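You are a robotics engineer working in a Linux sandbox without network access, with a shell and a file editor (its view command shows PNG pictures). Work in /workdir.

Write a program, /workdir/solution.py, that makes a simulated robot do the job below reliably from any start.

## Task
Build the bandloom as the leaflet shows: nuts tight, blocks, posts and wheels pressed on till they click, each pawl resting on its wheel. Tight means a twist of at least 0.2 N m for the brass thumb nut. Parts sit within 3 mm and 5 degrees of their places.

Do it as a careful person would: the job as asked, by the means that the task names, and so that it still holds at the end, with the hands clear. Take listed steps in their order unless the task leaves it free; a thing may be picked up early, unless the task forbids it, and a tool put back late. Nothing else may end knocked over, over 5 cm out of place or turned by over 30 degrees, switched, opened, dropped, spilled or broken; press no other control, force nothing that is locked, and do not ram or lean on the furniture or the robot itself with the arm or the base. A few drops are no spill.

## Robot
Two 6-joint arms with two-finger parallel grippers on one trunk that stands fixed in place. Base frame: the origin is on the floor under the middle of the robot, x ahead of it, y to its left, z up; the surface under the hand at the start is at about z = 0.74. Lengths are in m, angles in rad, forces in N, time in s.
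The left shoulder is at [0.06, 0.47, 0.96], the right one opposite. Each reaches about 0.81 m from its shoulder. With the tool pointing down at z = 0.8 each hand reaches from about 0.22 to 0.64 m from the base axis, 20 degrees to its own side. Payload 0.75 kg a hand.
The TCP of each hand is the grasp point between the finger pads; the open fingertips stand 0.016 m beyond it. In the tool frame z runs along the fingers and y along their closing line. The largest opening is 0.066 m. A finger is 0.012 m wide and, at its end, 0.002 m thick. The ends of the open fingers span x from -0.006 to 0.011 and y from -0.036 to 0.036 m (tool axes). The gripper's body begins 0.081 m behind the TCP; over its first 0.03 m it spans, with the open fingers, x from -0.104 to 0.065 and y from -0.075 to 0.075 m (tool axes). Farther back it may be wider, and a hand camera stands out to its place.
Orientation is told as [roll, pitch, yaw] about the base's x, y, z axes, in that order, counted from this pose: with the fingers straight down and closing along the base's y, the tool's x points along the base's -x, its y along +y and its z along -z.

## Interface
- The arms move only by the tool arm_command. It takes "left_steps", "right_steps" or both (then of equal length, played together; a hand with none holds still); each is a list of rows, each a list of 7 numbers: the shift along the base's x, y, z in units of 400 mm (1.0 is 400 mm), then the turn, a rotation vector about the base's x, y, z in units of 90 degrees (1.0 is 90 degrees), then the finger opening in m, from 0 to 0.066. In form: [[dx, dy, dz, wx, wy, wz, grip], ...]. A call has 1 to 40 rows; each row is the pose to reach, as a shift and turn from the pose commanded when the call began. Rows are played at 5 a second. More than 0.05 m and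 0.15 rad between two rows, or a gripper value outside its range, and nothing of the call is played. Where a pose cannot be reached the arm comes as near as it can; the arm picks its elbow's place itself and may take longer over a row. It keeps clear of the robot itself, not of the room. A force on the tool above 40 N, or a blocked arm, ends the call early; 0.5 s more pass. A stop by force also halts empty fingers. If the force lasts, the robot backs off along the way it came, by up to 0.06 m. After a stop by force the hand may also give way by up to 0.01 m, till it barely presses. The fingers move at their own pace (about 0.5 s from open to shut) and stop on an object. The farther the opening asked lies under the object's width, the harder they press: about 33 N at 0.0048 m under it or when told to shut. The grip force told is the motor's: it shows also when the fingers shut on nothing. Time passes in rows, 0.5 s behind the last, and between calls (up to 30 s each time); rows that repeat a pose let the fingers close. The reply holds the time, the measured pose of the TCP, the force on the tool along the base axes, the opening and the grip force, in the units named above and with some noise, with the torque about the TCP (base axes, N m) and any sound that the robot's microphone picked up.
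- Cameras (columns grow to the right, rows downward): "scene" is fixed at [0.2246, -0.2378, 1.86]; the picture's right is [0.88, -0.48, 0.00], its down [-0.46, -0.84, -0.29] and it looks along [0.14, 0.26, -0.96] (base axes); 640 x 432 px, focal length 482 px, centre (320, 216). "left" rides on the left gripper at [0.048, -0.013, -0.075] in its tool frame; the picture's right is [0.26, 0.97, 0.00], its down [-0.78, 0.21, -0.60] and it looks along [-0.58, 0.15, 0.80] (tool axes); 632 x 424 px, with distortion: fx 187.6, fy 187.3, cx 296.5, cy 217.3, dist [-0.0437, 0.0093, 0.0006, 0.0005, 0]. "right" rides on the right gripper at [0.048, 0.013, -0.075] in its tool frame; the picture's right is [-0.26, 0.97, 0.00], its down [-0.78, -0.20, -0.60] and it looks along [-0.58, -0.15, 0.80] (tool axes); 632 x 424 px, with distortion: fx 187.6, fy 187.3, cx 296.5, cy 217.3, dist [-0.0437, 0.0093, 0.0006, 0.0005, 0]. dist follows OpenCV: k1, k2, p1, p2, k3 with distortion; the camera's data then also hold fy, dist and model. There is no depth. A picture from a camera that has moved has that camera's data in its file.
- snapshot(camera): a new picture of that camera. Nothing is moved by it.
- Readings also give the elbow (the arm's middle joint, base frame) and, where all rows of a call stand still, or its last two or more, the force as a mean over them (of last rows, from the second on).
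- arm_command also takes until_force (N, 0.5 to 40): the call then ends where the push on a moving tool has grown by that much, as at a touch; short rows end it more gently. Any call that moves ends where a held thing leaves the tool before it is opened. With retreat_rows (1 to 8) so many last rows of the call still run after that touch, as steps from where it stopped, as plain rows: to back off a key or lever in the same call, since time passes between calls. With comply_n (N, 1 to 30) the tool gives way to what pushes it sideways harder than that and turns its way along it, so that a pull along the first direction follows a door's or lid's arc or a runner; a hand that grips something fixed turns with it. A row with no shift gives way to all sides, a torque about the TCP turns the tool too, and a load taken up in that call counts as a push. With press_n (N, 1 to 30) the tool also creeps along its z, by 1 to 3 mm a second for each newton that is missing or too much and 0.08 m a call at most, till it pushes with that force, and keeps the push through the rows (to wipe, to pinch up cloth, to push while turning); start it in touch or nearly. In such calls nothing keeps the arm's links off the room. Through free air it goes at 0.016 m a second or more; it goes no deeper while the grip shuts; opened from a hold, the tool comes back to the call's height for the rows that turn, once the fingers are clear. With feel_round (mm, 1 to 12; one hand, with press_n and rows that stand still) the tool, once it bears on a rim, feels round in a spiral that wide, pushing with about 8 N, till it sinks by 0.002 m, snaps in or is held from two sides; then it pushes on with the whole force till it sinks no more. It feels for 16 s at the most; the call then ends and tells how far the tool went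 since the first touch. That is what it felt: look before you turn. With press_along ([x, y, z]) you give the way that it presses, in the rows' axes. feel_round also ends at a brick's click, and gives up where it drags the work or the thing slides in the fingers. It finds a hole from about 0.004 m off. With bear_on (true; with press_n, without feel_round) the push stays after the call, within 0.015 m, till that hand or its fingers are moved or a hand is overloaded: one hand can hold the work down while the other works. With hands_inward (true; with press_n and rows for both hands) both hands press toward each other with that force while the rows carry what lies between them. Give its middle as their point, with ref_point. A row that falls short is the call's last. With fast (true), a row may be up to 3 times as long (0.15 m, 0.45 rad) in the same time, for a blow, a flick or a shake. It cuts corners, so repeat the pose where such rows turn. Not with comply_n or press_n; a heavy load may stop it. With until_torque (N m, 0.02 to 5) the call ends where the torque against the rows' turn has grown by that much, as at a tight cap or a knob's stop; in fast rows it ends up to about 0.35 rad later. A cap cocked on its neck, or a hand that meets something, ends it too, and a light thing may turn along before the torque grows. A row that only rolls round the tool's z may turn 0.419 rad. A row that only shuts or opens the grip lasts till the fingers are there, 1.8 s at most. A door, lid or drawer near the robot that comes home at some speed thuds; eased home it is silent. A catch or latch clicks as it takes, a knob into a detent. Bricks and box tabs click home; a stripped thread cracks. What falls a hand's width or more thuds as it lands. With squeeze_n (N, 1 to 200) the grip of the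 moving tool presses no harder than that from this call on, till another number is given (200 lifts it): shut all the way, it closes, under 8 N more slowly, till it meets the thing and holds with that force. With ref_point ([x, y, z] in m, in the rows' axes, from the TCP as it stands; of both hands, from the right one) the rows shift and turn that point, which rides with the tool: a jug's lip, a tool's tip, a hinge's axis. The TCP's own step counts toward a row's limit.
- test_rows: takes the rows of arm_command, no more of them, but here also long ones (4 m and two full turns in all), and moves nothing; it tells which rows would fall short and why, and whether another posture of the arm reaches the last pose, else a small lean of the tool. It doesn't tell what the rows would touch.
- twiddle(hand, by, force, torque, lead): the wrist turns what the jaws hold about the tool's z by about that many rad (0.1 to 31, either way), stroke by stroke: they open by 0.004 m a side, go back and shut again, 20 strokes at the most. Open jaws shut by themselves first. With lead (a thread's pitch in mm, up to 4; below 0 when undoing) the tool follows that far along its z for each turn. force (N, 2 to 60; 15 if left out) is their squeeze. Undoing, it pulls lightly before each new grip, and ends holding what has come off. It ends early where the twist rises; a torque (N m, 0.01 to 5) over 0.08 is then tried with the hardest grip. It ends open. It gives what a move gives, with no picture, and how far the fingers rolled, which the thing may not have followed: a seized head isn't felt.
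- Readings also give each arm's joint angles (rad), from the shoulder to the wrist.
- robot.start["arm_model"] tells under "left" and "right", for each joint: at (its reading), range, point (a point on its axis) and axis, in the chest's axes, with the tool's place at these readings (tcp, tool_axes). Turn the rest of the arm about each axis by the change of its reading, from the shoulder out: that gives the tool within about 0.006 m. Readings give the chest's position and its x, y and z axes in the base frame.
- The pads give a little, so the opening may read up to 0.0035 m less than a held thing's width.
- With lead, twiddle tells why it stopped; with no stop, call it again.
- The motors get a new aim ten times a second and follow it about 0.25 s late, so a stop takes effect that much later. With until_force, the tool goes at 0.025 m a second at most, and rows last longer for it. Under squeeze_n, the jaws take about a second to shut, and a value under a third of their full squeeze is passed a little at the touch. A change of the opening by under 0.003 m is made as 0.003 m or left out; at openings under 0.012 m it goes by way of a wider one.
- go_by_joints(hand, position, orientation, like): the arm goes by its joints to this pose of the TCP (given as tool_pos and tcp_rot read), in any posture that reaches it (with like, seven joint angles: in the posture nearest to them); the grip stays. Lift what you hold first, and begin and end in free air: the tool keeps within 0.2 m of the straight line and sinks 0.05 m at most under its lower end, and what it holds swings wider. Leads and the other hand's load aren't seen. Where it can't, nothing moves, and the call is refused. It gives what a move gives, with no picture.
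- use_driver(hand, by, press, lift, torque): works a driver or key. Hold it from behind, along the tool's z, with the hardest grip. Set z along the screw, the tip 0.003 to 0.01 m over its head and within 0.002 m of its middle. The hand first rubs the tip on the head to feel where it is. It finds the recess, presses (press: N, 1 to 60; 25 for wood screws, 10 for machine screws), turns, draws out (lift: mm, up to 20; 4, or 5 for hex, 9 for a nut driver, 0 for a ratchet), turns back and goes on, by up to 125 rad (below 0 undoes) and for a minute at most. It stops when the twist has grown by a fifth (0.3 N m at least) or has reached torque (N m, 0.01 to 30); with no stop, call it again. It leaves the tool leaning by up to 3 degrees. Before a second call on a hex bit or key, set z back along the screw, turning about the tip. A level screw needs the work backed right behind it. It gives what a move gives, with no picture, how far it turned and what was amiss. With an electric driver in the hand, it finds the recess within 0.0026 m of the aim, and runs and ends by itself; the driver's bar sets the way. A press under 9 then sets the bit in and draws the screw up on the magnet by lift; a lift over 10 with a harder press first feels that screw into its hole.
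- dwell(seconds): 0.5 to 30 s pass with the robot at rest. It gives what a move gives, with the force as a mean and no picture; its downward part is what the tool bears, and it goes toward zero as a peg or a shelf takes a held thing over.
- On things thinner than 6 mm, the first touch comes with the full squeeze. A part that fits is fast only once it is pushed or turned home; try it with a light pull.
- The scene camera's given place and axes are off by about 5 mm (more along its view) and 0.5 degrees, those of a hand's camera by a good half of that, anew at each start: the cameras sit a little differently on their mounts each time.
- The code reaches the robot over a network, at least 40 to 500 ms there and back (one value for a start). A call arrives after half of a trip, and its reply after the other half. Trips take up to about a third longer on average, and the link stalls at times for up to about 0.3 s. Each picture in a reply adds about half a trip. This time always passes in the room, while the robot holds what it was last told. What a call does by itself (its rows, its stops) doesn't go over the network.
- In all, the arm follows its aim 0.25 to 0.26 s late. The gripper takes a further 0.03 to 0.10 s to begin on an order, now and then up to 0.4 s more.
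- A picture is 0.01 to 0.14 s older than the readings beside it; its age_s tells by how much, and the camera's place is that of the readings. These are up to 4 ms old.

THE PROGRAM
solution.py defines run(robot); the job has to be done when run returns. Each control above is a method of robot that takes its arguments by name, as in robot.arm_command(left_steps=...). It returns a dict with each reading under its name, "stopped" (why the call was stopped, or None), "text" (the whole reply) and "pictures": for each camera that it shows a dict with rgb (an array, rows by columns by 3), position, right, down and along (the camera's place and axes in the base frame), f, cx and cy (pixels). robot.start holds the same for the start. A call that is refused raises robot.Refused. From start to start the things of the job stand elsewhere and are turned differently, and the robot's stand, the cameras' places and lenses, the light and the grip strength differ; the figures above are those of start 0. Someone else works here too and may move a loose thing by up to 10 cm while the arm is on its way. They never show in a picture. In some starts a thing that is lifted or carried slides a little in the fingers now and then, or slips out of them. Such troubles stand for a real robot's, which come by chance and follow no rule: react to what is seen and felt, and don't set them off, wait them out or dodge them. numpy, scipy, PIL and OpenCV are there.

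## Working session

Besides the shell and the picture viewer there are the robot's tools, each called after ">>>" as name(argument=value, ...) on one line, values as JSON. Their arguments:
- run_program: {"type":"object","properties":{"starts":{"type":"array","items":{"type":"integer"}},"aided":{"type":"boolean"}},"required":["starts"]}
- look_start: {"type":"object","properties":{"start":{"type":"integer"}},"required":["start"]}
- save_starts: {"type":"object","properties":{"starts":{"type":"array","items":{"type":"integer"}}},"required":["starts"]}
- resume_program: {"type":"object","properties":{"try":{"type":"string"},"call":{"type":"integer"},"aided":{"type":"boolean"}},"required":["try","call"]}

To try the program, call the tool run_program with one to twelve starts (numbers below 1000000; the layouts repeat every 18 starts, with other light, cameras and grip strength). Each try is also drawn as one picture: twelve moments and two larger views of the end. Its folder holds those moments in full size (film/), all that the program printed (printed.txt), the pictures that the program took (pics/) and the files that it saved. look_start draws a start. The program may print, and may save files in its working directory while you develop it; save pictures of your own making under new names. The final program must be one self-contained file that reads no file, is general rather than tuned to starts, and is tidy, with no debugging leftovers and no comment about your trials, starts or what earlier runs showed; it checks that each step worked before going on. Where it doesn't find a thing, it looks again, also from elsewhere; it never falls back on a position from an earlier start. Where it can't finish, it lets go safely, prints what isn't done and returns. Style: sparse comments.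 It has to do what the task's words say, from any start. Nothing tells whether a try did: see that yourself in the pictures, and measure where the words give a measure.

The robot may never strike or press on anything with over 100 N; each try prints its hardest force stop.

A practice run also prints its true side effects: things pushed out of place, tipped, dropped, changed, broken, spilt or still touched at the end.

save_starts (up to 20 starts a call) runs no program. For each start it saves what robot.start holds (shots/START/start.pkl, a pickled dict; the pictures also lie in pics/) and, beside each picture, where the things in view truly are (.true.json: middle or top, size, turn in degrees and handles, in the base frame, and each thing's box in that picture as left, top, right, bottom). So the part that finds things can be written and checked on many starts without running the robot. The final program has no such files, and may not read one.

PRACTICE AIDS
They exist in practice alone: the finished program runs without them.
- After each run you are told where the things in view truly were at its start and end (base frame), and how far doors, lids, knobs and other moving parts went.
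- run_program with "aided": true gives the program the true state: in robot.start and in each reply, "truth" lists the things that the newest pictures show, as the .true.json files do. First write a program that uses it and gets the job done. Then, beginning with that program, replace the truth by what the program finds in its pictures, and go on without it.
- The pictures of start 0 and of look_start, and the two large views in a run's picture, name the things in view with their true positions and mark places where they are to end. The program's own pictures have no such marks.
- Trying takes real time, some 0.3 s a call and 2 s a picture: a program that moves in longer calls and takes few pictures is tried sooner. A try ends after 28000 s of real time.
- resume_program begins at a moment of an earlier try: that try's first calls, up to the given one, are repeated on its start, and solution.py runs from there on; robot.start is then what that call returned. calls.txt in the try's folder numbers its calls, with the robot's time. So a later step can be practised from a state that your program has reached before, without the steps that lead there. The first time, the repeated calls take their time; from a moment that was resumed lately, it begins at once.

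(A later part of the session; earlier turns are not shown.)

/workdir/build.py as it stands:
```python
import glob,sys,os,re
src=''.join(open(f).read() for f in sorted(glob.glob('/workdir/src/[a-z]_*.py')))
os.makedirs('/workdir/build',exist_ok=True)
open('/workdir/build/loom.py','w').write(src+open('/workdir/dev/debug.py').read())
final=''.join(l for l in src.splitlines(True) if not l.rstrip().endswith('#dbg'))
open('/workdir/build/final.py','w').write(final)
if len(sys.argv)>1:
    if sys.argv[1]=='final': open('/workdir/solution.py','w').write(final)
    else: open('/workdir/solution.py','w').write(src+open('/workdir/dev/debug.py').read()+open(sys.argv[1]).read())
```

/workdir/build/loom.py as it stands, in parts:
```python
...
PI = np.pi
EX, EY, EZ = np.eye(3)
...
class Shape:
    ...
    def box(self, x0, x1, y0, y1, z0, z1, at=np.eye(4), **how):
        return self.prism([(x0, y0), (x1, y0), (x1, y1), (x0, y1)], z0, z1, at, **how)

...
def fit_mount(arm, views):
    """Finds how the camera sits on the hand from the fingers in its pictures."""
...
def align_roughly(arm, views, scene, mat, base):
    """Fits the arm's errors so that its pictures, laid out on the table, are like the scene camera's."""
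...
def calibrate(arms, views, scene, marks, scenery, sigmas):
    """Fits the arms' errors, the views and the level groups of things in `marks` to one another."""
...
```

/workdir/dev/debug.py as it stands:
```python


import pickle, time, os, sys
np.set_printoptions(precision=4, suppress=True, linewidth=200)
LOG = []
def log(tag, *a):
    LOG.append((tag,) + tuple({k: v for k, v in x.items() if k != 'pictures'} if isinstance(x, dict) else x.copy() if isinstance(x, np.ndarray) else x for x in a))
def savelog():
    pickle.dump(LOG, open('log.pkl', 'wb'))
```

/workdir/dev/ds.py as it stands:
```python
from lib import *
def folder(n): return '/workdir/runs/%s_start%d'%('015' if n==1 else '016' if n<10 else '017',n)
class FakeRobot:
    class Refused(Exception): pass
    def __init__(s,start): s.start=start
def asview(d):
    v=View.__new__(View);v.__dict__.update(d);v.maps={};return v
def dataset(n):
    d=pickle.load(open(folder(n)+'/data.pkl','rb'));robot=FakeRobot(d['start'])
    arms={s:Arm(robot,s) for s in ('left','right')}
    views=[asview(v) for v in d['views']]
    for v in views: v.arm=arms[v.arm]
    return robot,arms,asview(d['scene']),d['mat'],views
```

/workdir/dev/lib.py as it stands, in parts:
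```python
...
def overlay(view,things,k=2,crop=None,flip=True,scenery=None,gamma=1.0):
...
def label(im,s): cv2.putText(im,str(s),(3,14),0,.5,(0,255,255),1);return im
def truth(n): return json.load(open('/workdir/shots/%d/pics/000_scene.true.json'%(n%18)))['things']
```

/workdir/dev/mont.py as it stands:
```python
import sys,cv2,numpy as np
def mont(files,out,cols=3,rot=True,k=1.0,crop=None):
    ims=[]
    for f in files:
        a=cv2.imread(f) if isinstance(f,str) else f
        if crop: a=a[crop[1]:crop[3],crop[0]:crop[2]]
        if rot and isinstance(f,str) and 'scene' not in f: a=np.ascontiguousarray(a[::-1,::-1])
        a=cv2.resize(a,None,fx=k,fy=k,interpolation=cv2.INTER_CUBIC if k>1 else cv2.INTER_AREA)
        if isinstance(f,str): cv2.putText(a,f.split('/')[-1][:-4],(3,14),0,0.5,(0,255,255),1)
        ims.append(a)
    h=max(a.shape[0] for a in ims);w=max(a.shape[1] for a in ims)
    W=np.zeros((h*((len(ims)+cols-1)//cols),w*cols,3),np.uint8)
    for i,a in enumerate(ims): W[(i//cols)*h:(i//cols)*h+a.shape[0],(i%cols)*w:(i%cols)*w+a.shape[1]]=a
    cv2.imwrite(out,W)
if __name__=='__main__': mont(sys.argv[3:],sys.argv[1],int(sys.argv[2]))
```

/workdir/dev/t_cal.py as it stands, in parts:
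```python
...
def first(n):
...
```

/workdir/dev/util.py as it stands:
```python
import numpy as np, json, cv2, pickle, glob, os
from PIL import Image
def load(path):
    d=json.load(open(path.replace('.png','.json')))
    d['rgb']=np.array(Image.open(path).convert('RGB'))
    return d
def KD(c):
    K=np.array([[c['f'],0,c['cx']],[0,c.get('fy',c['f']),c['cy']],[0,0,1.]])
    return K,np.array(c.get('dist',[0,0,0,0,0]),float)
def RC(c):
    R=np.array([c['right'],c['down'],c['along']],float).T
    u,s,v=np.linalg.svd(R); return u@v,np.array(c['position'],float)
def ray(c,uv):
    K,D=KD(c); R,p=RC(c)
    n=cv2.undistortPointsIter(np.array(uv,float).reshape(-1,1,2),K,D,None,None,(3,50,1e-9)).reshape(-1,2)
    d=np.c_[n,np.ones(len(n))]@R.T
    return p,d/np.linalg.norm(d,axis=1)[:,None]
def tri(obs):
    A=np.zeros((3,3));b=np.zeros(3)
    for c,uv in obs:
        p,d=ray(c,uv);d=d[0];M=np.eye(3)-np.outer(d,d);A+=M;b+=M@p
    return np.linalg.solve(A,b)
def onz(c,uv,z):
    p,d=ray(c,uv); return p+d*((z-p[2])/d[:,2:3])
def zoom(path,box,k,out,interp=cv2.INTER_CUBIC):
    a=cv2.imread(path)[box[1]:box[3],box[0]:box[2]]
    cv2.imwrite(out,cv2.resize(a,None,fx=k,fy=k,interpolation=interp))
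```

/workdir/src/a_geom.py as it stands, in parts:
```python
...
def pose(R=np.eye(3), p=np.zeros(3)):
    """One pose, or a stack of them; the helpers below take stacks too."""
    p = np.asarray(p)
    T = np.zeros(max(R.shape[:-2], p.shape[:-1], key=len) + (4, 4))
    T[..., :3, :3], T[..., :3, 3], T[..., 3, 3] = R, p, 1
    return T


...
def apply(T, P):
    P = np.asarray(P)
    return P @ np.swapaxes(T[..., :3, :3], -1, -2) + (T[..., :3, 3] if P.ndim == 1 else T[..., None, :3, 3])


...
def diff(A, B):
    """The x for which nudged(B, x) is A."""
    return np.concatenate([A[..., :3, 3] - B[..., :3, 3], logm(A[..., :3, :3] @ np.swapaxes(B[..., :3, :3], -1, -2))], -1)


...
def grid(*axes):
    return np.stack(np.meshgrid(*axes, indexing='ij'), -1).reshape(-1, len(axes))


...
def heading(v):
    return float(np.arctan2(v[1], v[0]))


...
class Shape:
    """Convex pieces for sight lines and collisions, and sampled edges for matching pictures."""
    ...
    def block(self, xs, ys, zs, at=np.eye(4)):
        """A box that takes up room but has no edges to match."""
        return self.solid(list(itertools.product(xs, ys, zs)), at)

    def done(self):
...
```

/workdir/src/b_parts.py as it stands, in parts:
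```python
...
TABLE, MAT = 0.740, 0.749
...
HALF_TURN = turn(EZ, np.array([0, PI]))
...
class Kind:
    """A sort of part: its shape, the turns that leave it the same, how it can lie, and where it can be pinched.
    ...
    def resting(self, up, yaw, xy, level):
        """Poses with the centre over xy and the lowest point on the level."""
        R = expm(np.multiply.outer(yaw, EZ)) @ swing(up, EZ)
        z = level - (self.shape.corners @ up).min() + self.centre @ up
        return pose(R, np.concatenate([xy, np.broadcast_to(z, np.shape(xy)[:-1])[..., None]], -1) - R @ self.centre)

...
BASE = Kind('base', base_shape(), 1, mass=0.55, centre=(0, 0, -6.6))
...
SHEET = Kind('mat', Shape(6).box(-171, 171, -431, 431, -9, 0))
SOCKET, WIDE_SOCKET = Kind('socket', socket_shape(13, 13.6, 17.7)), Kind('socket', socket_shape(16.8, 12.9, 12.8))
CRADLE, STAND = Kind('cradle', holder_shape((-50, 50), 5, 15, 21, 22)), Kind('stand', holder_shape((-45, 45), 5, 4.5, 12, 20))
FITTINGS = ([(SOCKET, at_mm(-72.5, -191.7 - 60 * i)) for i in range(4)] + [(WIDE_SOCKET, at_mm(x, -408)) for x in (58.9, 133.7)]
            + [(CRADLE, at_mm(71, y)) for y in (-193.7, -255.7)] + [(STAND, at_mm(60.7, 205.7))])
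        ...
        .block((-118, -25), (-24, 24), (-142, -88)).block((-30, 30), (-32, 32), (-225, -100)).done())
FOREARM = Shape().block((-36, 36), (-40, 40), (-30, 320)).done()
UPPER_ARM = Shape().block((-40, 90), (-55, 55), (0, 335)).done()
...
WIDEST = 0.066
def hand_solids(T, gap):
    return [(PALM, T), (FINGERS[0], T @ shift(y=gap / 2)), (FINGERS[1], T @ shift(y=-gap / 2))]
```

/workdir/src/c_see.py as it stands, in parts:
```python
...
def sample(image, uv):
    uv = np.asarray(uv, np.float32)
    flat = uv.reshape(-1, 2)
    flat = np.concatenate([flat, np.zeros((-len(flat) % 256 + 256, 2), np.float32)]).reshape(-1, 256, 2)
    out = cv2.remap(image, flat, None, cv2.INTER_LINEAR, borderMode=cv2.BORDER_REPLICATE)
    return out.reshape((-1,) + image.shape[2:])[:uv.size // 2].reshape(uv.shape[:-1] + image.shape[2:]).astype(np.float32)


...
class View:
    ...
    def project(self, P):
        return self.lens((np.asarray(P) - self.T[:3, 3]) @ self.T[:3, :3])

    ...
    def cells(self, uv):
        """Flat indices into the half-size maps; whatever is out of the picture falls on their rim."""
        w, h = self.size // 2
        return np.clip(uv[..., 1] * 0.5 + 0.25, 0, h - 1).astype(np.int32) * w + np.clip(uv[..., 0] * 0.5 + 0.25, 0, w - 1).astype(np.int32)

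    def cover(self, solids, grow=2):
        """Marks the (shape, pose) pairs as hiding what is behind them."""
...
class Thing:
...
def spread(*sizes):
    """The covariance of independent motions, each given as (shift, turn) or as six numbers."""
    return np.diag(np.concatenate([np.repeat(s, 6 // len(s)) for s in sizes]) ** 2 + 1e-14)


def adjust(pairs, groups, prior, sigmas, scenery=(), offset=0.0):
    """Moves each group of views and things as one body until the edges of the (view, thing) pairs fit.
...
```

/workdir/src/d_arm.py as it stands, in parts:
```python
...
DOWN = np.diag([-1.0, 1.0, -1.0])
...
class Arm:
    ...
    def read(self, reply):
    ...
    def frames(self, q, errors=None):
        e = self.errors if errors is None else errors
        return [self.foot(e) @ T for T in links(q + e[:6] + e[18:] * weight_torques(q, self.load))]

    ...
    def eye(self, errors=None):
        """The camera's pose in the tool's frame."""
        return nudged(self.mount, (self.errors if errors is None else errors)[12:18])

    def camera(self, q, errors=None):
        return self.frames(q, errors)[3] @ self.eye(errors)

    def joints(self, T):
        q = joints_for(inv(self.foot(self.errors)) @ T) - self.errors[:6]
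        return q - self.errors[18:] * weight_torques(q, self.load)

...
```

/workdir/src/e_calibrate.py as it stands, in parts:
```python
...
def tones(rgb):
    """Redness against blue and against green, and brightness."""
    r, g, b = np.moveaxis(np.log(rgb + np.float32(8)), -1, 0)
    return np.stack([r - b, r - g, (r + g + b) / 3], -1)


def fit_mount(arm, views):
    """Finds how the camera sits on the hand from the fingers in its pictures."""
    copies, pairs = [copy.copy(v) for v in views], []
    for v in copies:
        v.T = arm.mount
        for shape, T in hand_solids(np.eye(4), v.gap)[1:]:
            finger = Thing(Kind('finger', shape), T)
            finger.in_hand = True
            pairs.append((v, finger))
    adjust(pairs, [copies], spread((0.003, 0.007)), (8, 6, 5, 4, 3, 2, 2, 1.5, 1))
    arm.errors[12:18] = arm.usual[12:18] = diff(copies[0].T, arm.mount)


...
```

View /tmp/a7.png

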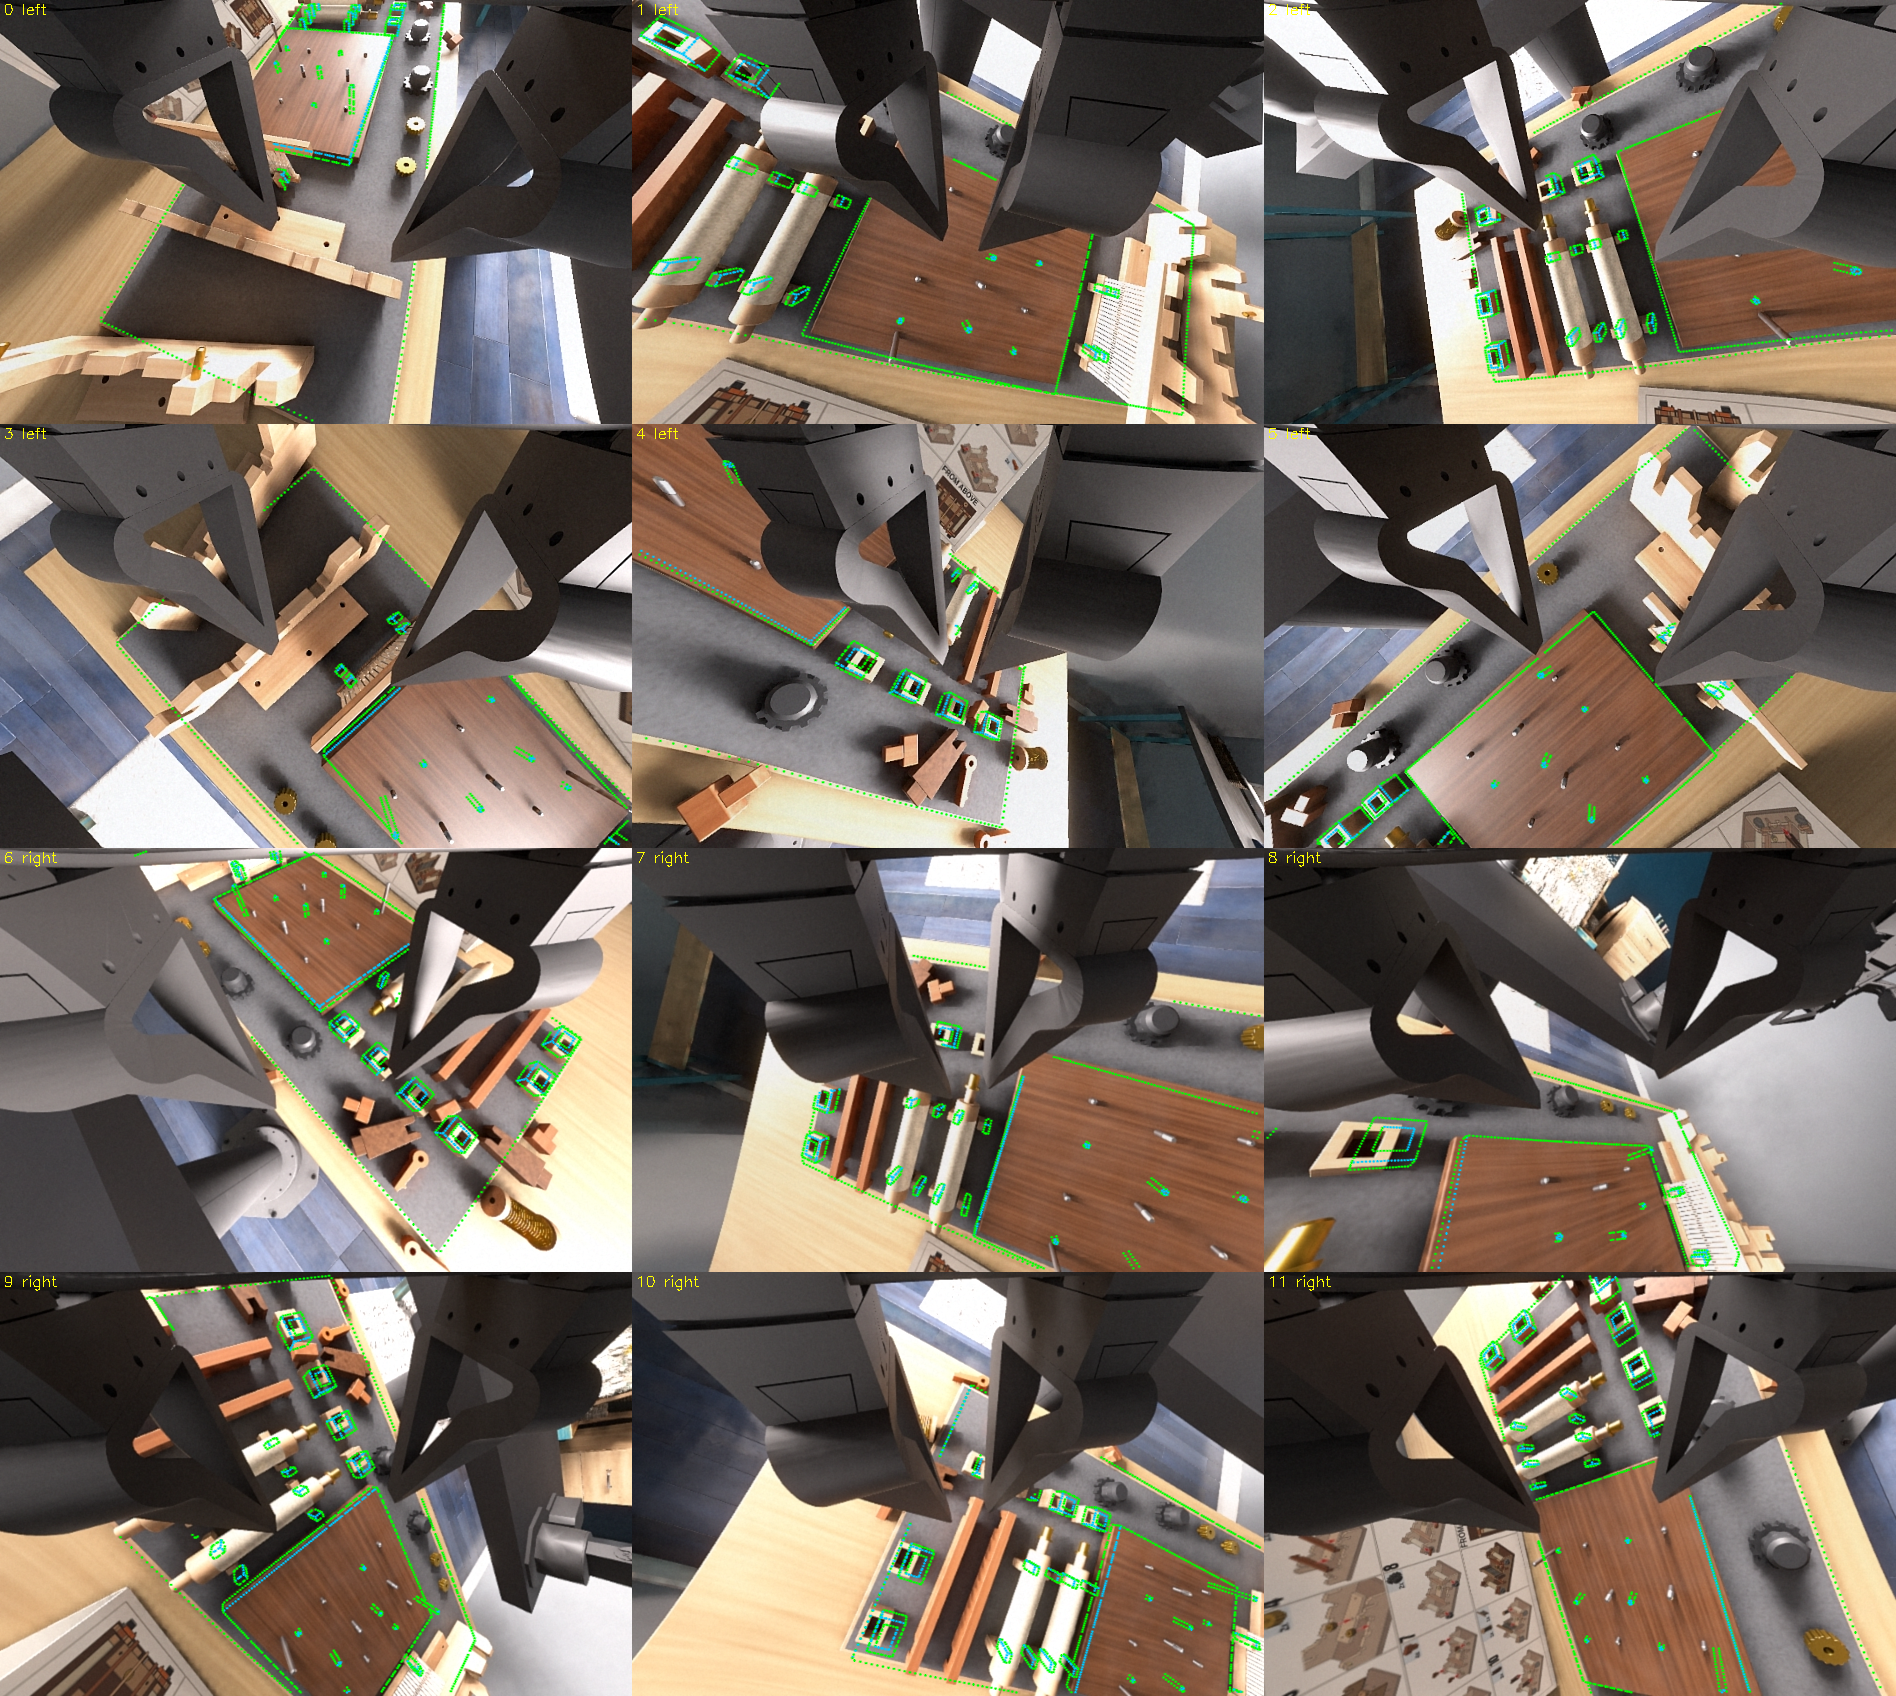

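```bash
cd /workdir/dev && cat > t_cal2.py <<'EOF'
from t_cal import *
PLATE=Kind('plate',Shape(3).box(-152, 152, -115.5, 115.5, -13.3, 0))
def second(n,nv=12,verbose=True):
    t0=time.process_time()
    arms,scene,mat,fit,base,views=first(n)
    for a in arms:
        own=[v for v in views if v.arm is a]
        fit_mount(a,own[:6]);align_roughly(a,[v for v in own if v in views[:nv]],scene,mat,base)
        for v in own: v.T=a.camera(v.q)
    t1=time.process_time()
    plate=Thing(PLATE,base.T);sc=[plate]+fit
    use=views[:nv]
    calibrate(arms,use,scene,[[mat]+fit[:6],[plate]],sc,(9,8,7,6,5,4))
    for v in views: v.T=v.arm.camera(v.q)
    calibrate(arms,use,scene,[[mat]+fit[:6],[plate]],sc,(4,3,3,2,2,1.5))
    sc=[]
    for T in plate.T@HALF_TURN:
        b=Thing(BASE,T);f=adjust([(v,b) for v in use],[[b]],spread((1e-5,1e-5)),(1.5,),fit)[2];sc.append((f[:,0]*f[:,1]).sum()/f[:,0].sum())
    base.T=(plate.T@HALF_TURN)[np.argmax(sc)]
    for v in views[nv:]: v.T=v.arm.camera(v.q)
    f=calibrate(arms,views,scene,[[mat]+fit[:6],[base]],[base]+fit,(3,2,2,1.5,1.2,1)).reshape(len(views)+1,-1,2)
    t2=time.process_time()
    res=np.array([diff(v.T,v.arm.camera(v.q)) for v in views])
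    tr=[t for t in truth(n) if 'base' in t['name']]
    if verbose: print(n,'t %.1f %.1f'%(t1-t0,t2-t1),np.round(sc,2),base.T[:2,3],tr[0].get('middle',tr[0]) if tr else None,'res',(res.std(0)*1e3).round(1),'fit',' '.join('%d'%(10*x) for x in (f[...,0]*f[...,1]).sum(1)/(f[...,0].sum(1)+1e-9)))
    return arms,scene,mat,fit,base,views
if __name__=='__main__':
  for n in map(int,sys.argv[1:]):
    arms,scene,mat,fit,base,views=second(n)
    mont([label(overlay(v,[mat,base]+fit,1),'%d %s'%(i,v.arm.side)) for i,v in enumerate(views[:12])],'/tmp/a%d.png'%n,3)
EOF
python -c "
from lib import *
print(truth(0)[:3])"; (python t_cal2.py 0 1 2 3 4 5 6 7 8 > /tmp/o1 & python t_cal2.py 9 10 11 12 13 14 15 16 17 >/tmp/o2; wait); cat /tmp/o1 /tmp/o2
```

```text
[{'name': 'band loom base', 'centre': [0.53, 0.092, 0.779], 'size': [0.304, 0.231, 0.061], 'yaw': -90.0, 'tilt': 0, 'foot_top_z': [0.749, 0.81], 'box': [298, 106, 434, 240]}, {'name': 'eared loom side', 'centre': [0.431, 0.501, 0.793], 'size': [0.296, 0.082, 0.089], 'yaw': 174.0, 'tilt': 0, 'foot_top_z': [0.749, 0.838], 'box': [213, 26, 304, 74]}, {'name': 'plain loom side', 'centre': [0.495, 0.367, 0.786], 'size': [0.296, 0.064, 0.075], 'yaw': 180.0, 'tilt': 0, 'foot_top_z': [0.749, 0.824], 'box': [239, 49, 345, 111]}]
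0 t 6.8 1.9 [0.57 0.72] [0.5273 0.0888] {'name': 'band loom base', 'centre': [0.53, 0.092, 0.779], 'size': [0.304, 0.231, 0.061], 'yaw': -90.0, 'tilt': 0, 'foot_top_z': [0.749, 0.81], 'box': [298, 106, 434, 240]} res [0.4 0.6 0.5 1.5 2.7 1.6] fit 7 5 6 6 6 6 6 4 6 6 5 6 6 6 6 6 5 7 6 5 5 6 7
1 t 4.9 2.1 [0.48 0.58] [0.5315 0.1942] {'name': 'band loom base', 'centre': [0.525, 0.2, 0.779], 'size': [0.304, 0.231, 0.061], 'yaw': -90.0, 'tilt': 0, 'foot_top_z': [0.749, 0.81], 'box': [239, 107, 398, 252]} res [0.8 0.9 0.5 4.  4.3 2.8] fit 6 5 4 5 5 5 3 4 6 6 6 4 5 6 6 6 6 6 6 5 6 7 6
2 t 5.0 1.7 [0.56 0.69] [0.5804 0.1442] {'name': 'band loom base', 'centre': [0.576, 0.15, 0.779], 'size': [0.304, 0.231, 0.061], 'yaw': -90.0, 'tilt': 0, 'foot_top_z': [0.749, 0.81], 'box': [275, 130, 408, 254]} res [0.5 0.9 0.6 3.  2.1 1.8] fit 6 5 5 5 5 6 5 5 5 5 6 6 4 6 7 5 5 6 6 6 6 6 6
3 t 4.8 1.8 [0.56 0.68] [0.5193 0.2012] {'name': 'band loom base', 'centre': [0.526, 0.2, 0.779], 'size': [0.304, 0.231, 0.061], 'yaw': -90.0, 'tilt': 0, 'foot_top_z': [0.749, 0.81], 'box': [274, 125, 409, 230]} res [0.8 1.  0.8 5.7 3.  3.3] fit 5 4 6 5 6 6 5 5 5 6 7 6 6 7 5 6 7 6 6 5 5 3 7
4 t 5.4 2.0 [0.49 0.62] [0.5279 0.1472] {'name': 'band loom base', 'centre': [0.525, 0.15, 0.779], 'size': [0.304, 0.231, 0.061], 'yaw': -90.0, 'tilt': 0, 'foot_top_z': [0.749, 0.81], 'box': [251, 145, 394, 263]} res [0.6 1.  0.7 4.1 2.8 2.5] fit 6 6 7 6 4 4 6 4 5 4 6 5 5 5 6 5 6 5 5 5 5 2 6
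5 t 4.9 1.7 [0.55 0.7 ] [0.5249 0.0967] {'name': 'band loom base', 'centre': [0.526, 0.1, 0.779], 'size': [0.304, 0.231, 0.061], 'yaw': -90.0, 'tilt': 0, 'foot_top_z': [0.749, 0.81], 'box': [242, 129, 371, 263]} res [0.3 0.5 0.4 2.3 1.6 1.9] fit 5 7 6 7 4 5 5 4 7 7 5 7 6 6 7 6 6 7 7 7 6 6 7
6 t 5.2 2.0 [0.52 0.6 ] [0.526  0.1983] {'name': 'band loom base', 'centre': [0.526, 0.198, 0.779], 'size': [0.304, 0.231, 0.061], 'yaw': -90.0, 'tilt': 0, 'foot_top_z': [0.749, 0.81], 'box': [212, 131, 348, 255]} res [0.7 0.7 1.  4.4 3.  4.3] fit 5 5 5 4 4 5 5 4 5 5 5 6 6 5 5 5 5 5 5 6 5 5 6
7 t 4.7 1.9 [0.54 0.67] [0.5235 0.1971] {'name': 'band loom base', 'centre': [0.525, 0.2, 0.779], 'size': [0.304, 0.231, 0.061], 'yaw': -90.0, 'tilt': 0, 'foot_top_z': [0.749, 0.81], 'box': [213, 140, 355, 275]} res [0.7 0.7 0.6 4.4 4.  2.8] fit 5 6 6 5 7 6 5 5 5 6 6 5 6 6 6 6 7 6 5 6 6 6 7
8 t 4.2 2.0 [0.48 0.61] [0.518  0.1972] {'name': 'band loom base', 'centre': [0.525, 0.2, 0.779], 'size': [0.304, 0.231, 0.061], 'yaw': -90.0, 'tilt': 0, 'foot_top_z': [0.749, 0.81], 'box': [235, 119, 333, 228]} res [0.6 0.9 0.6 3.5 3.2 2.7] fit 5 5 5 6 5 4 6 5 5 5 5 4 4 4 5 3 4 5 4 4 4 4 6
9 t 6.7 1.9 [0.72 0.59] [0.5008 0.0954] {'name': 'band loom base', 'centre': [0.5, 0.103, 0.779], 'size': [0.304, 0.231, 0.061], 'yaw': 3.0, 'tilt': 0, 'foot_top_z': [0.749, 0.81], 'box': [260, 116, 400, 251]} res [0.6 0.5 0.8 3.4 4.4 2.1] fit 6 6 6 6 4 6 5 3 3 5 6 5 6 5 6 5 5 6 5 5 5 5 6
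10 t 4.4 2.1 [0.52 0.63] [0.5233 0.2029] {'name': 'band loom base', 'centre': [0.526, 0.2, 0.779], 'size': [0.304, 0.231, 0.061], 'yaw': -90.0, 'tilt': 0, 'foot_top_z': [0.749, 0.81], 'box': [183, 135, 291, 272]} res [0.7 1.1 0.6 2.9 3.7 2.2] fit 6 6 6 5 4 6 5 5 4 5 6 6 5 6 7 5 5 6 5 6 6 7 7
11 t 4.8 2.0 [0.54 0.68] [0.5267 0.0962] {'name': 'band loom base', 'centre': [0.525, 0.1, 0.779], 'size': [0.304, 0.231, 0.061], 'yaw': -90.0, 'tilt': 0, 'foot_top_z': [0.749, 0.81], 'box': [266, 133, 402, 234]} res [0.4 0.6 0.3 3.6 2.  1.8] fit 6 3 6 6 6 6 5 5 5 6 7 6 6 6 7 6 6 7 6 7 6 6 6
12 t 5.6 1.8 [0.5  0.63] [0.5263 0.1895] {'name': 'band loom base', 'centre': [0.527, 0.187, 0.779], 'size': [0.304, 0.231, 0.061], 'yaw': -90.0, 'tilt': 0, 'foot_top_z': [0.749, 0.81], 'box': [208, 125, 349, 259]} res [0.5 1.2 0.6 5.1 4.4 4.4] fit 5 4 4 3 5 4 5 4 4 3 3 2 6 3 6 1 2 5 2 2 1 3 5
13 t 6.7 2.0 [0.5  0.64] [0.5257 0.1998] {'name': 'band loom base', 'centre': [0.526, 0.2, 0.779], 'size': [0.304, 0.231, 0.061], 'yaw': -90.0, 'tilt': 0, 'foot_top_z': [0.749, 0.81], 'box': [156, 142, 317, 292]} res [0.5 0.8 0.6 4.1 3.1 1.9] fit 5 6 5 6 4 6 5 3 3 7 6 6 4 6 6 5 6 6 5 6 6 5 7
14 t 4.8 2.0 [0.48 0.58] [0.5206 0.0975] {'name': 'band loom base', 'centre': [0.526, 0.1, 0.779], 'size': [0.304, 0.231, 0.061], 'yaw': -90.0, 'tilt': 0, 'foot_top_z': [0.749, 0.81], 'box': [212, 123, 357, 267]} res [0.8 0.9 0.7 3.9 3.8 3.4] fit 5 6 4 4 5 4 5 5 5 6 6 6 6 6 6 6 5 6 5 7 6 5 5
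15 t 5.8 1.9 [0.51 0.6 ] [0.5213 0.2014] {'name': 'band loom base', 'centre': [0.525, 0.2, 0.779], 'size': [0.304, 0.231, 0.061], 'yaw': -90.0, 'tilt': 0, 'foot_top_z': [0.749, 0.81], 'box': [259, 119, 382, 219]} res [0.9 1.  0.9 4.9 3.1 4.1] fit 5 5 5 6 4 5 6 5 5 5 5 5 7 5 5 5 5 5 6 5 6 5 6
16 t 5.3 1.9 [0.52 0.63] [0.5319 0.1898] {'name': 'band loom base', 'centre': [0.525, 0.2, 0.779], 'size': [0.304, 0.231, 0.061], 'yaw': -90.0, 'tilt': 0, 'foot_top_z': [0.749, 0.81], 'box': [232, 135, 380, 262]} res [0.6 1.1 0.7 4.2 4.  4.6] fit 3 4 3 3 5 3 5 4 5 2 3 3 5 5 4 3 1 2 2 2 1 3 5
17 t 5.1 1.7 [0.56 0.68] [0.4813 0.2287] {'name': 'band loom base', 'centre': [0.486, 0.225, 0.779], 'size': [0.304, 0.231, 0.061], 'yaw': -173.0, 'tilt': 0, 'foot_top_z': [0.749, 0.81], 'box': [263, 163, 371, 303]} res [0.5 0.8 1.  3.8 1.9 1.4] fit 4 4 5 6 6 5 4 4 5 6 6 6 6 6 5 7 5 6 6 7 6 6 6
```

View /tmp/a16.png

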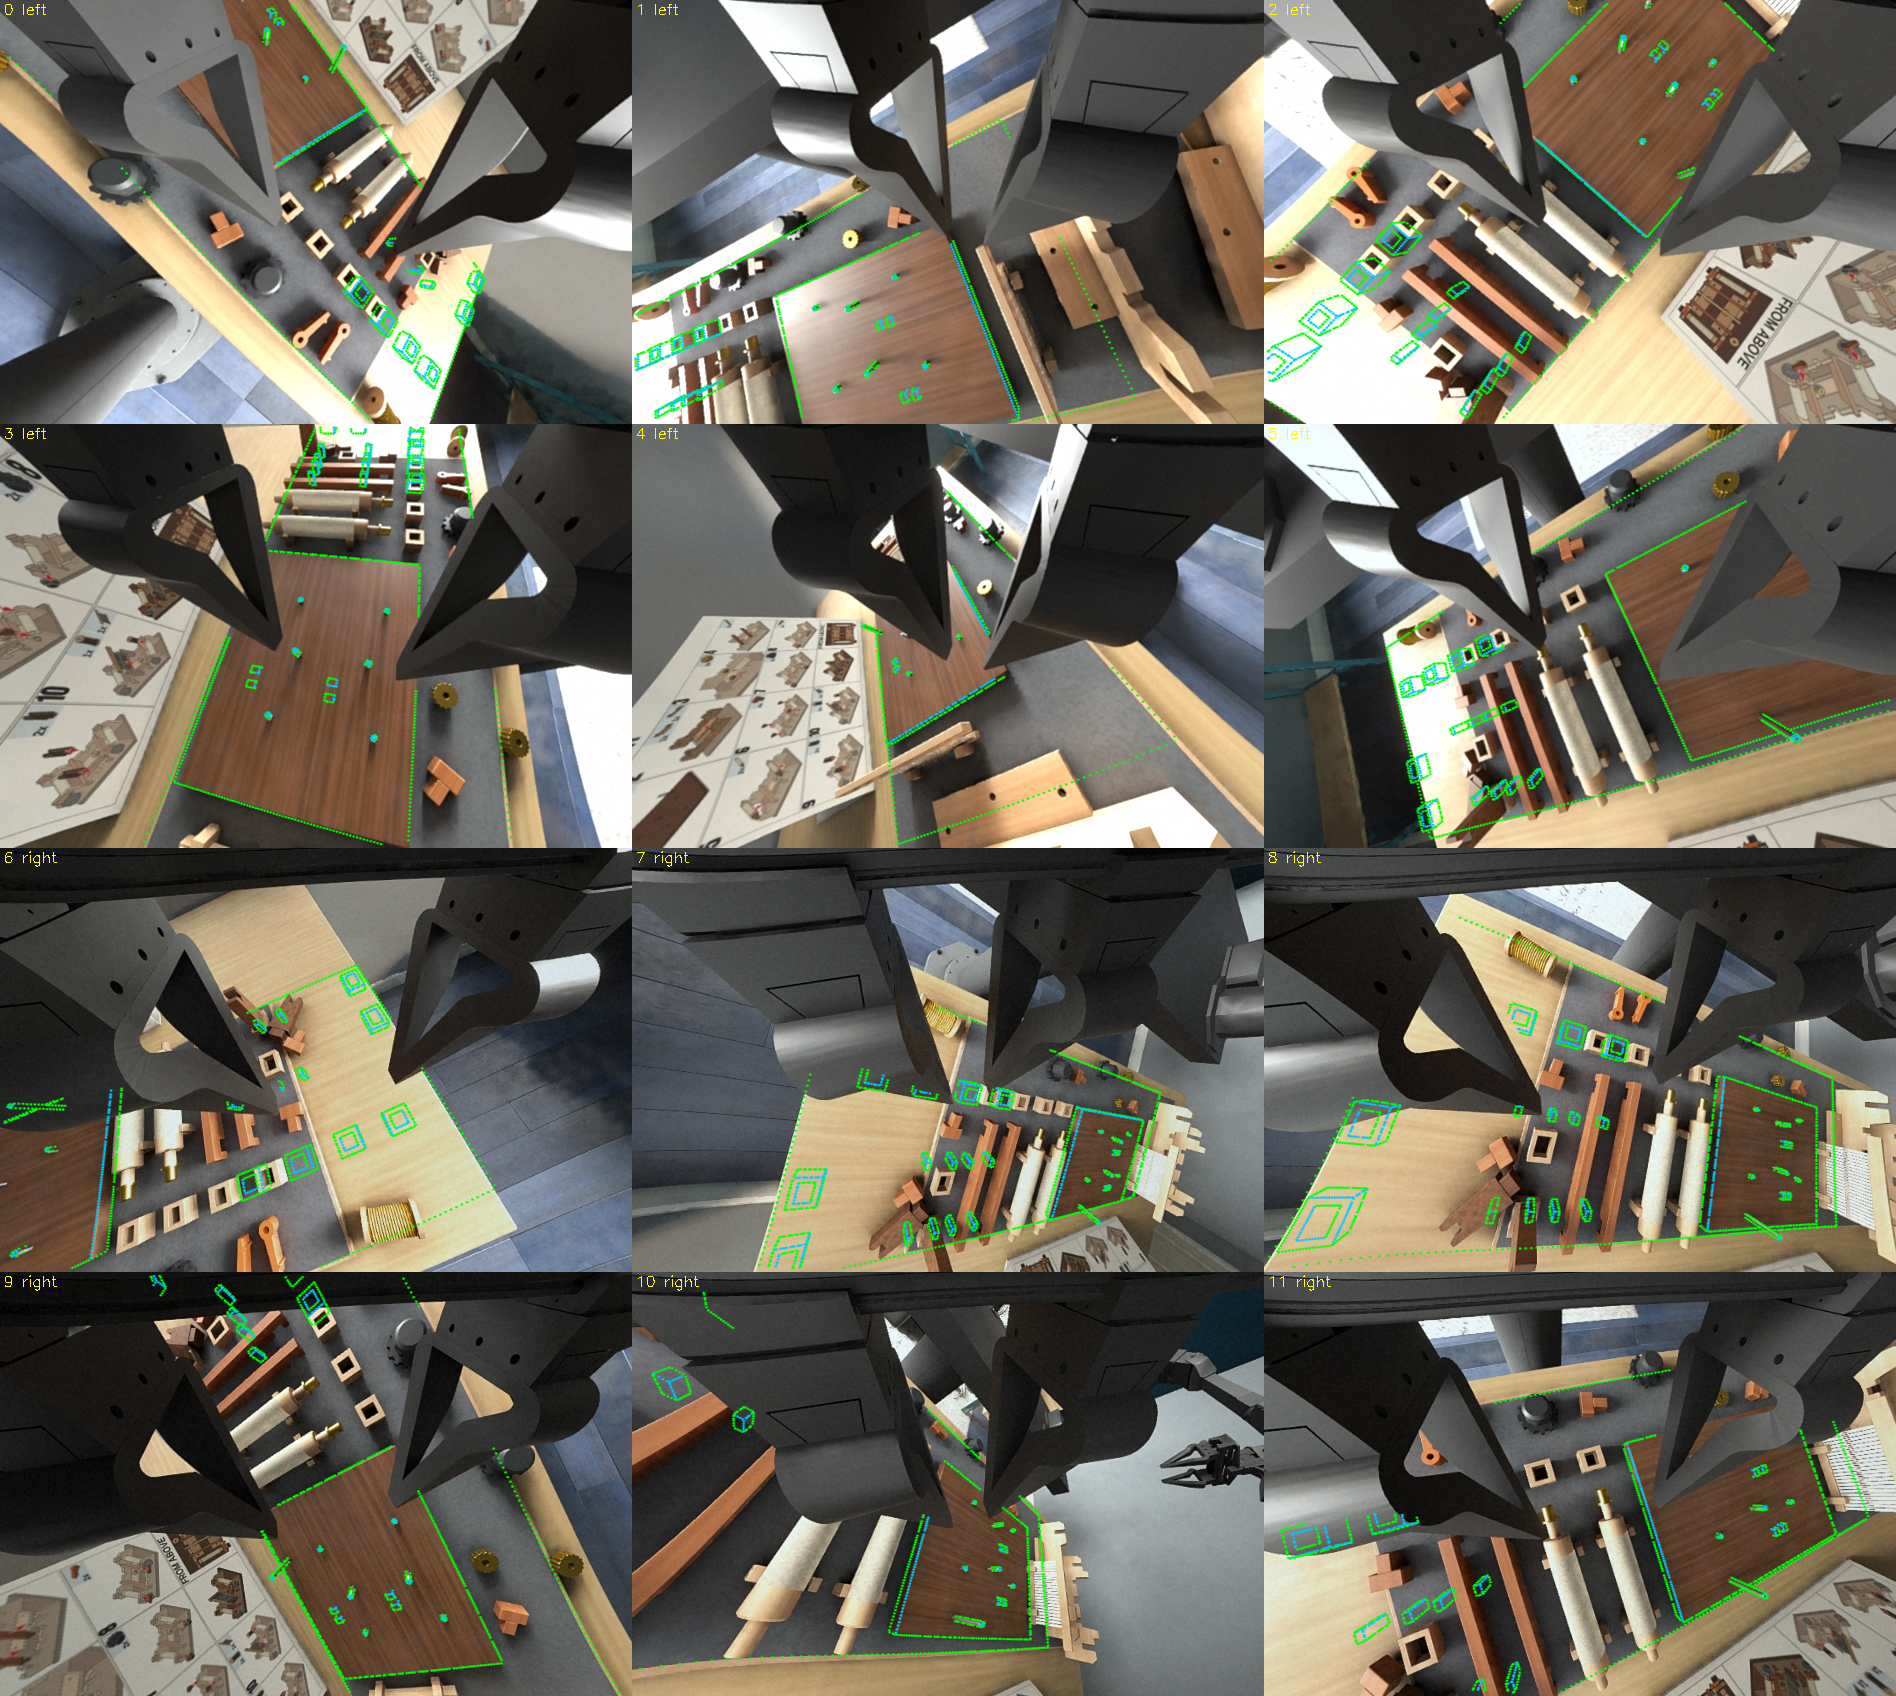

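```bash
cd /workdir && python - <<'EOF'
p='/workdir/src/e_calibrate.py';s=open(p).read()
s=s.replace('''def fit_mount(''','''def find_slab(scene, kind, level, middle, reach, yaws, inward):
    """The flat rectangular thing near `middle` whose tones step by `inward` across its rim."""
    tone, (a, b, _) = cv2.blur(tones(scene.rgb) @ np.float32(inward), (3, 3)), kind.shape.hi
    s = np.linspace(-0.95, 0.95, 14)[:, None]
    normal = np.repeat([EX, -EX, EY, -EY], len(s), 0)
    rim = normal * (a, b, 0) + np.concatenate([s * b * EY] * 2 + [s * a * EX] * 2)
    best = np.r_[middle, np.mean(yaws)]
    for span, step, width in ((np.r_[reach, np.ptp(yaws) / 2], (0.012, 0.012, 0.04), 0.012), ((0.012, 0.012, 0.04), (0.002, 0.002, 0.006), 0.004)):
        options = best + grid(*[np.arange(-r, r + d / 2, d) for r, d in zip(span, step)])
        T = kind.resting(EZ, options[:, 2], options[:, :2], level).astype(np.float32)
        inner, outer = (scene.project(apply(T, np.float32(rim + normal * d))) for d in (-width, width))
        score = (np.tanh(sample(tone, inner) - sample(tone, outer)) * ~scene.covered.ravel()[scene.cells(inner)]).mean(1)
        best = options[np.argmax(score)]
    thing = Thing(kind, kind.resting(EZ, best[2], best[:2], level))
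    adjust([(scene, thing)], [[thing]], spread((0.005, 0.005, 0, 0, 0, 0.02)), (2, 1.5, 1))
    return thing


def fit_mount(''')
open(p,'w').write(s)
p='/workdir/src/b_parts.py';s=open(p).read()
s=s.replace('''FOREARM = Shape()''','''RAIL = Shape().block((-25, 30), (-75, 75), (-100, -68)).done()
FOREARM = Shape()''')
s=s.replace('''SOCKET, WIDE_SOCKET =''','''PLATE = Kind('plate', Shape(3).box(-152, 152, -115.5, 115.5, -13.3, 0))
SOCKET, WIDE_SOCKET =''')
open(p,'w').write(s)
EOF
python build.py; cd dev; cat > t_cal.py <<'EOF'
from ds import *
def first(n):
    r,arms,scene,matT,views=dataset(n);scene.told=scene.T
    arms=list(arms.values())
    for a in arms:
        q=a.joints(pose(DOWN, (0.25, 0.5 * a.sign, 1.1)));F=a.frames(q)
        scene.cover(hand_solids(F[3],WIDEST)+[(FOREARM,F[1]),(UPPER_ARM,F[0])],6)
    mat=find_slab(scene,SHEET,TABLE,(.5,.1),(.12,.22),(-.24,.24),(-1.5,0,-1.5))
    fit=[Thing(k,mat.T@T,True) for k,T in FITTINGS]
    base=find_slab(scene,PLATE,MAT,mat.T[:2,3],(.1,.16),(0,PI),(0,4,0))
    return arms,scene,mat,fit,base,views
if __name__=='__main__':
  ims=[]
  for n in range(18):
    t0=time.process_time()
    arms,scene,mat,fit,base,views=first(n);print(n,'%.1f'%(time.process_time()-t0),mat.T[:2,3],base.T[:2,3],np.degrees([heading(mat.T[:3,0]),heading(base.T[:3,0])]))
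    ims.append(label(overlay(scene,[mat,base]+fit,.7,flip=False),n))
  mont(ims,'/tmp/a.png',4)
EOF
python t_cal.py
python - <<'EOF'
from ds import *
ims=[]
for n in (16,0,17):
  r,arms,scene,matT,views=dataset(n)
  for a in arms.values():
    own=[v for v in views if v.arm is a]
    fit_mount(a,own[:6]);print(a.errors[12:18]*1e3,own[0].f,own[0].c)
    for v in own[:2]:
        v.T=a.eye();fs=[Thing(Kind('f',s),T) for s,T in hand_solids(np.eye(4),v.gap)[1:]+[(Shape().box(-25,28,-75,75,-100,-70).done(),np.eye(4))]]
        for f in fs: f.in_hand=True
        ims.append(overlay(v,fs,1,gamma=.6))
mont(ims,'/tmp/b.png',3)
EOF
```

```text
0 0.7 [0.4935 0.103 ] [0.5303 0.1033] [-0.274 89.687]
1 0.4 [0.4844 0.1944] [0.521 0.197] [-0.1935 89.6868]
2 0.4 [0.5371 0.1453] [0.5736 0.1516] [-0.2599 89.7234]
3 0.4 [0.4895 0.307 ] [0.5256 0.1918] [-0.2925 89.6247]
4 0.5 [0.4959 0.1529] [0.5332 0.158 ] [-0.4874 89.6401]
5 0.4 [0.4954 0.0852] [0.5304 0.0823] [ 0.4183 90.355 ]
6 0.4 [0.4929 0.2749] [0.5292 0.2082] [-0.1823 90.0727]
7 0.4 [0.4951 0.2099] [0.5309 0.2095] [-0.2507 89.5089]
8 0.4 [0.4892 0.2008] [0.5249 0.1956] [-0.1091 89.7739]
9 0.5 [0.4885 0.1472] [0.5006 0.0998] [0.0665 2.7219]
10 0.4 [0.4995 0.1746] [0.5352 0.1992] [-0.1498 89.9747]
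11 0.4 [0.4991 0.0948] [0.5352 0.0968] [ 0.1077 90.0435]
12 0.4 [0.4865 0.3088] [0.5232 0.1972] [-0.0364 90.157 ]
13 0.5 [0.5072 0.1903] [0.5438 0.2099] [-0.0137 89.9276]
14 0.6 [0.4845 0.114 ] [0.5207 0.1104] [-0.1074 89.936 ]
15 0.5 [0.4801 0.2741] [0.5168 0.2038] [ 0.3705 90.4   ]
16 0.5 [0.4915 0.2934] [0.5288 0.1824] [-0.1141 89.8205]
17 0.5 [0.4912 0.189 ] [0.4876 0.2227] [0.2425 7.0507]
[ 3.5132  0.1365 -0.7284  3.0991 -6.4365  8.5862] [187.6 187.3] [296.  216.8]
[  0.1058   0.5591   2.9344  22.6165 -72.0252   5.2577] [187.6 187.3] [296.  216.8]
[-0.2152  0.1326 -0.0559  7.3557 -8.4124  8.3799] [187.6 187.3] [296.  216.8]
[ -2.4787   1.6184   2.9726   2.8155 -55.9813   7.7267] [187.6 187.3] [296.  216.8]
[  0.1046  -2.4668   3.2795  -2.7355 -28.5327   2.5086] [187.6 187.3] [296.  216.8]
[ -0.2323  -0.6853   0.8039  -0.3926 -10.4671   7.4907] [187.6 187.3] [296.  216.8]
```

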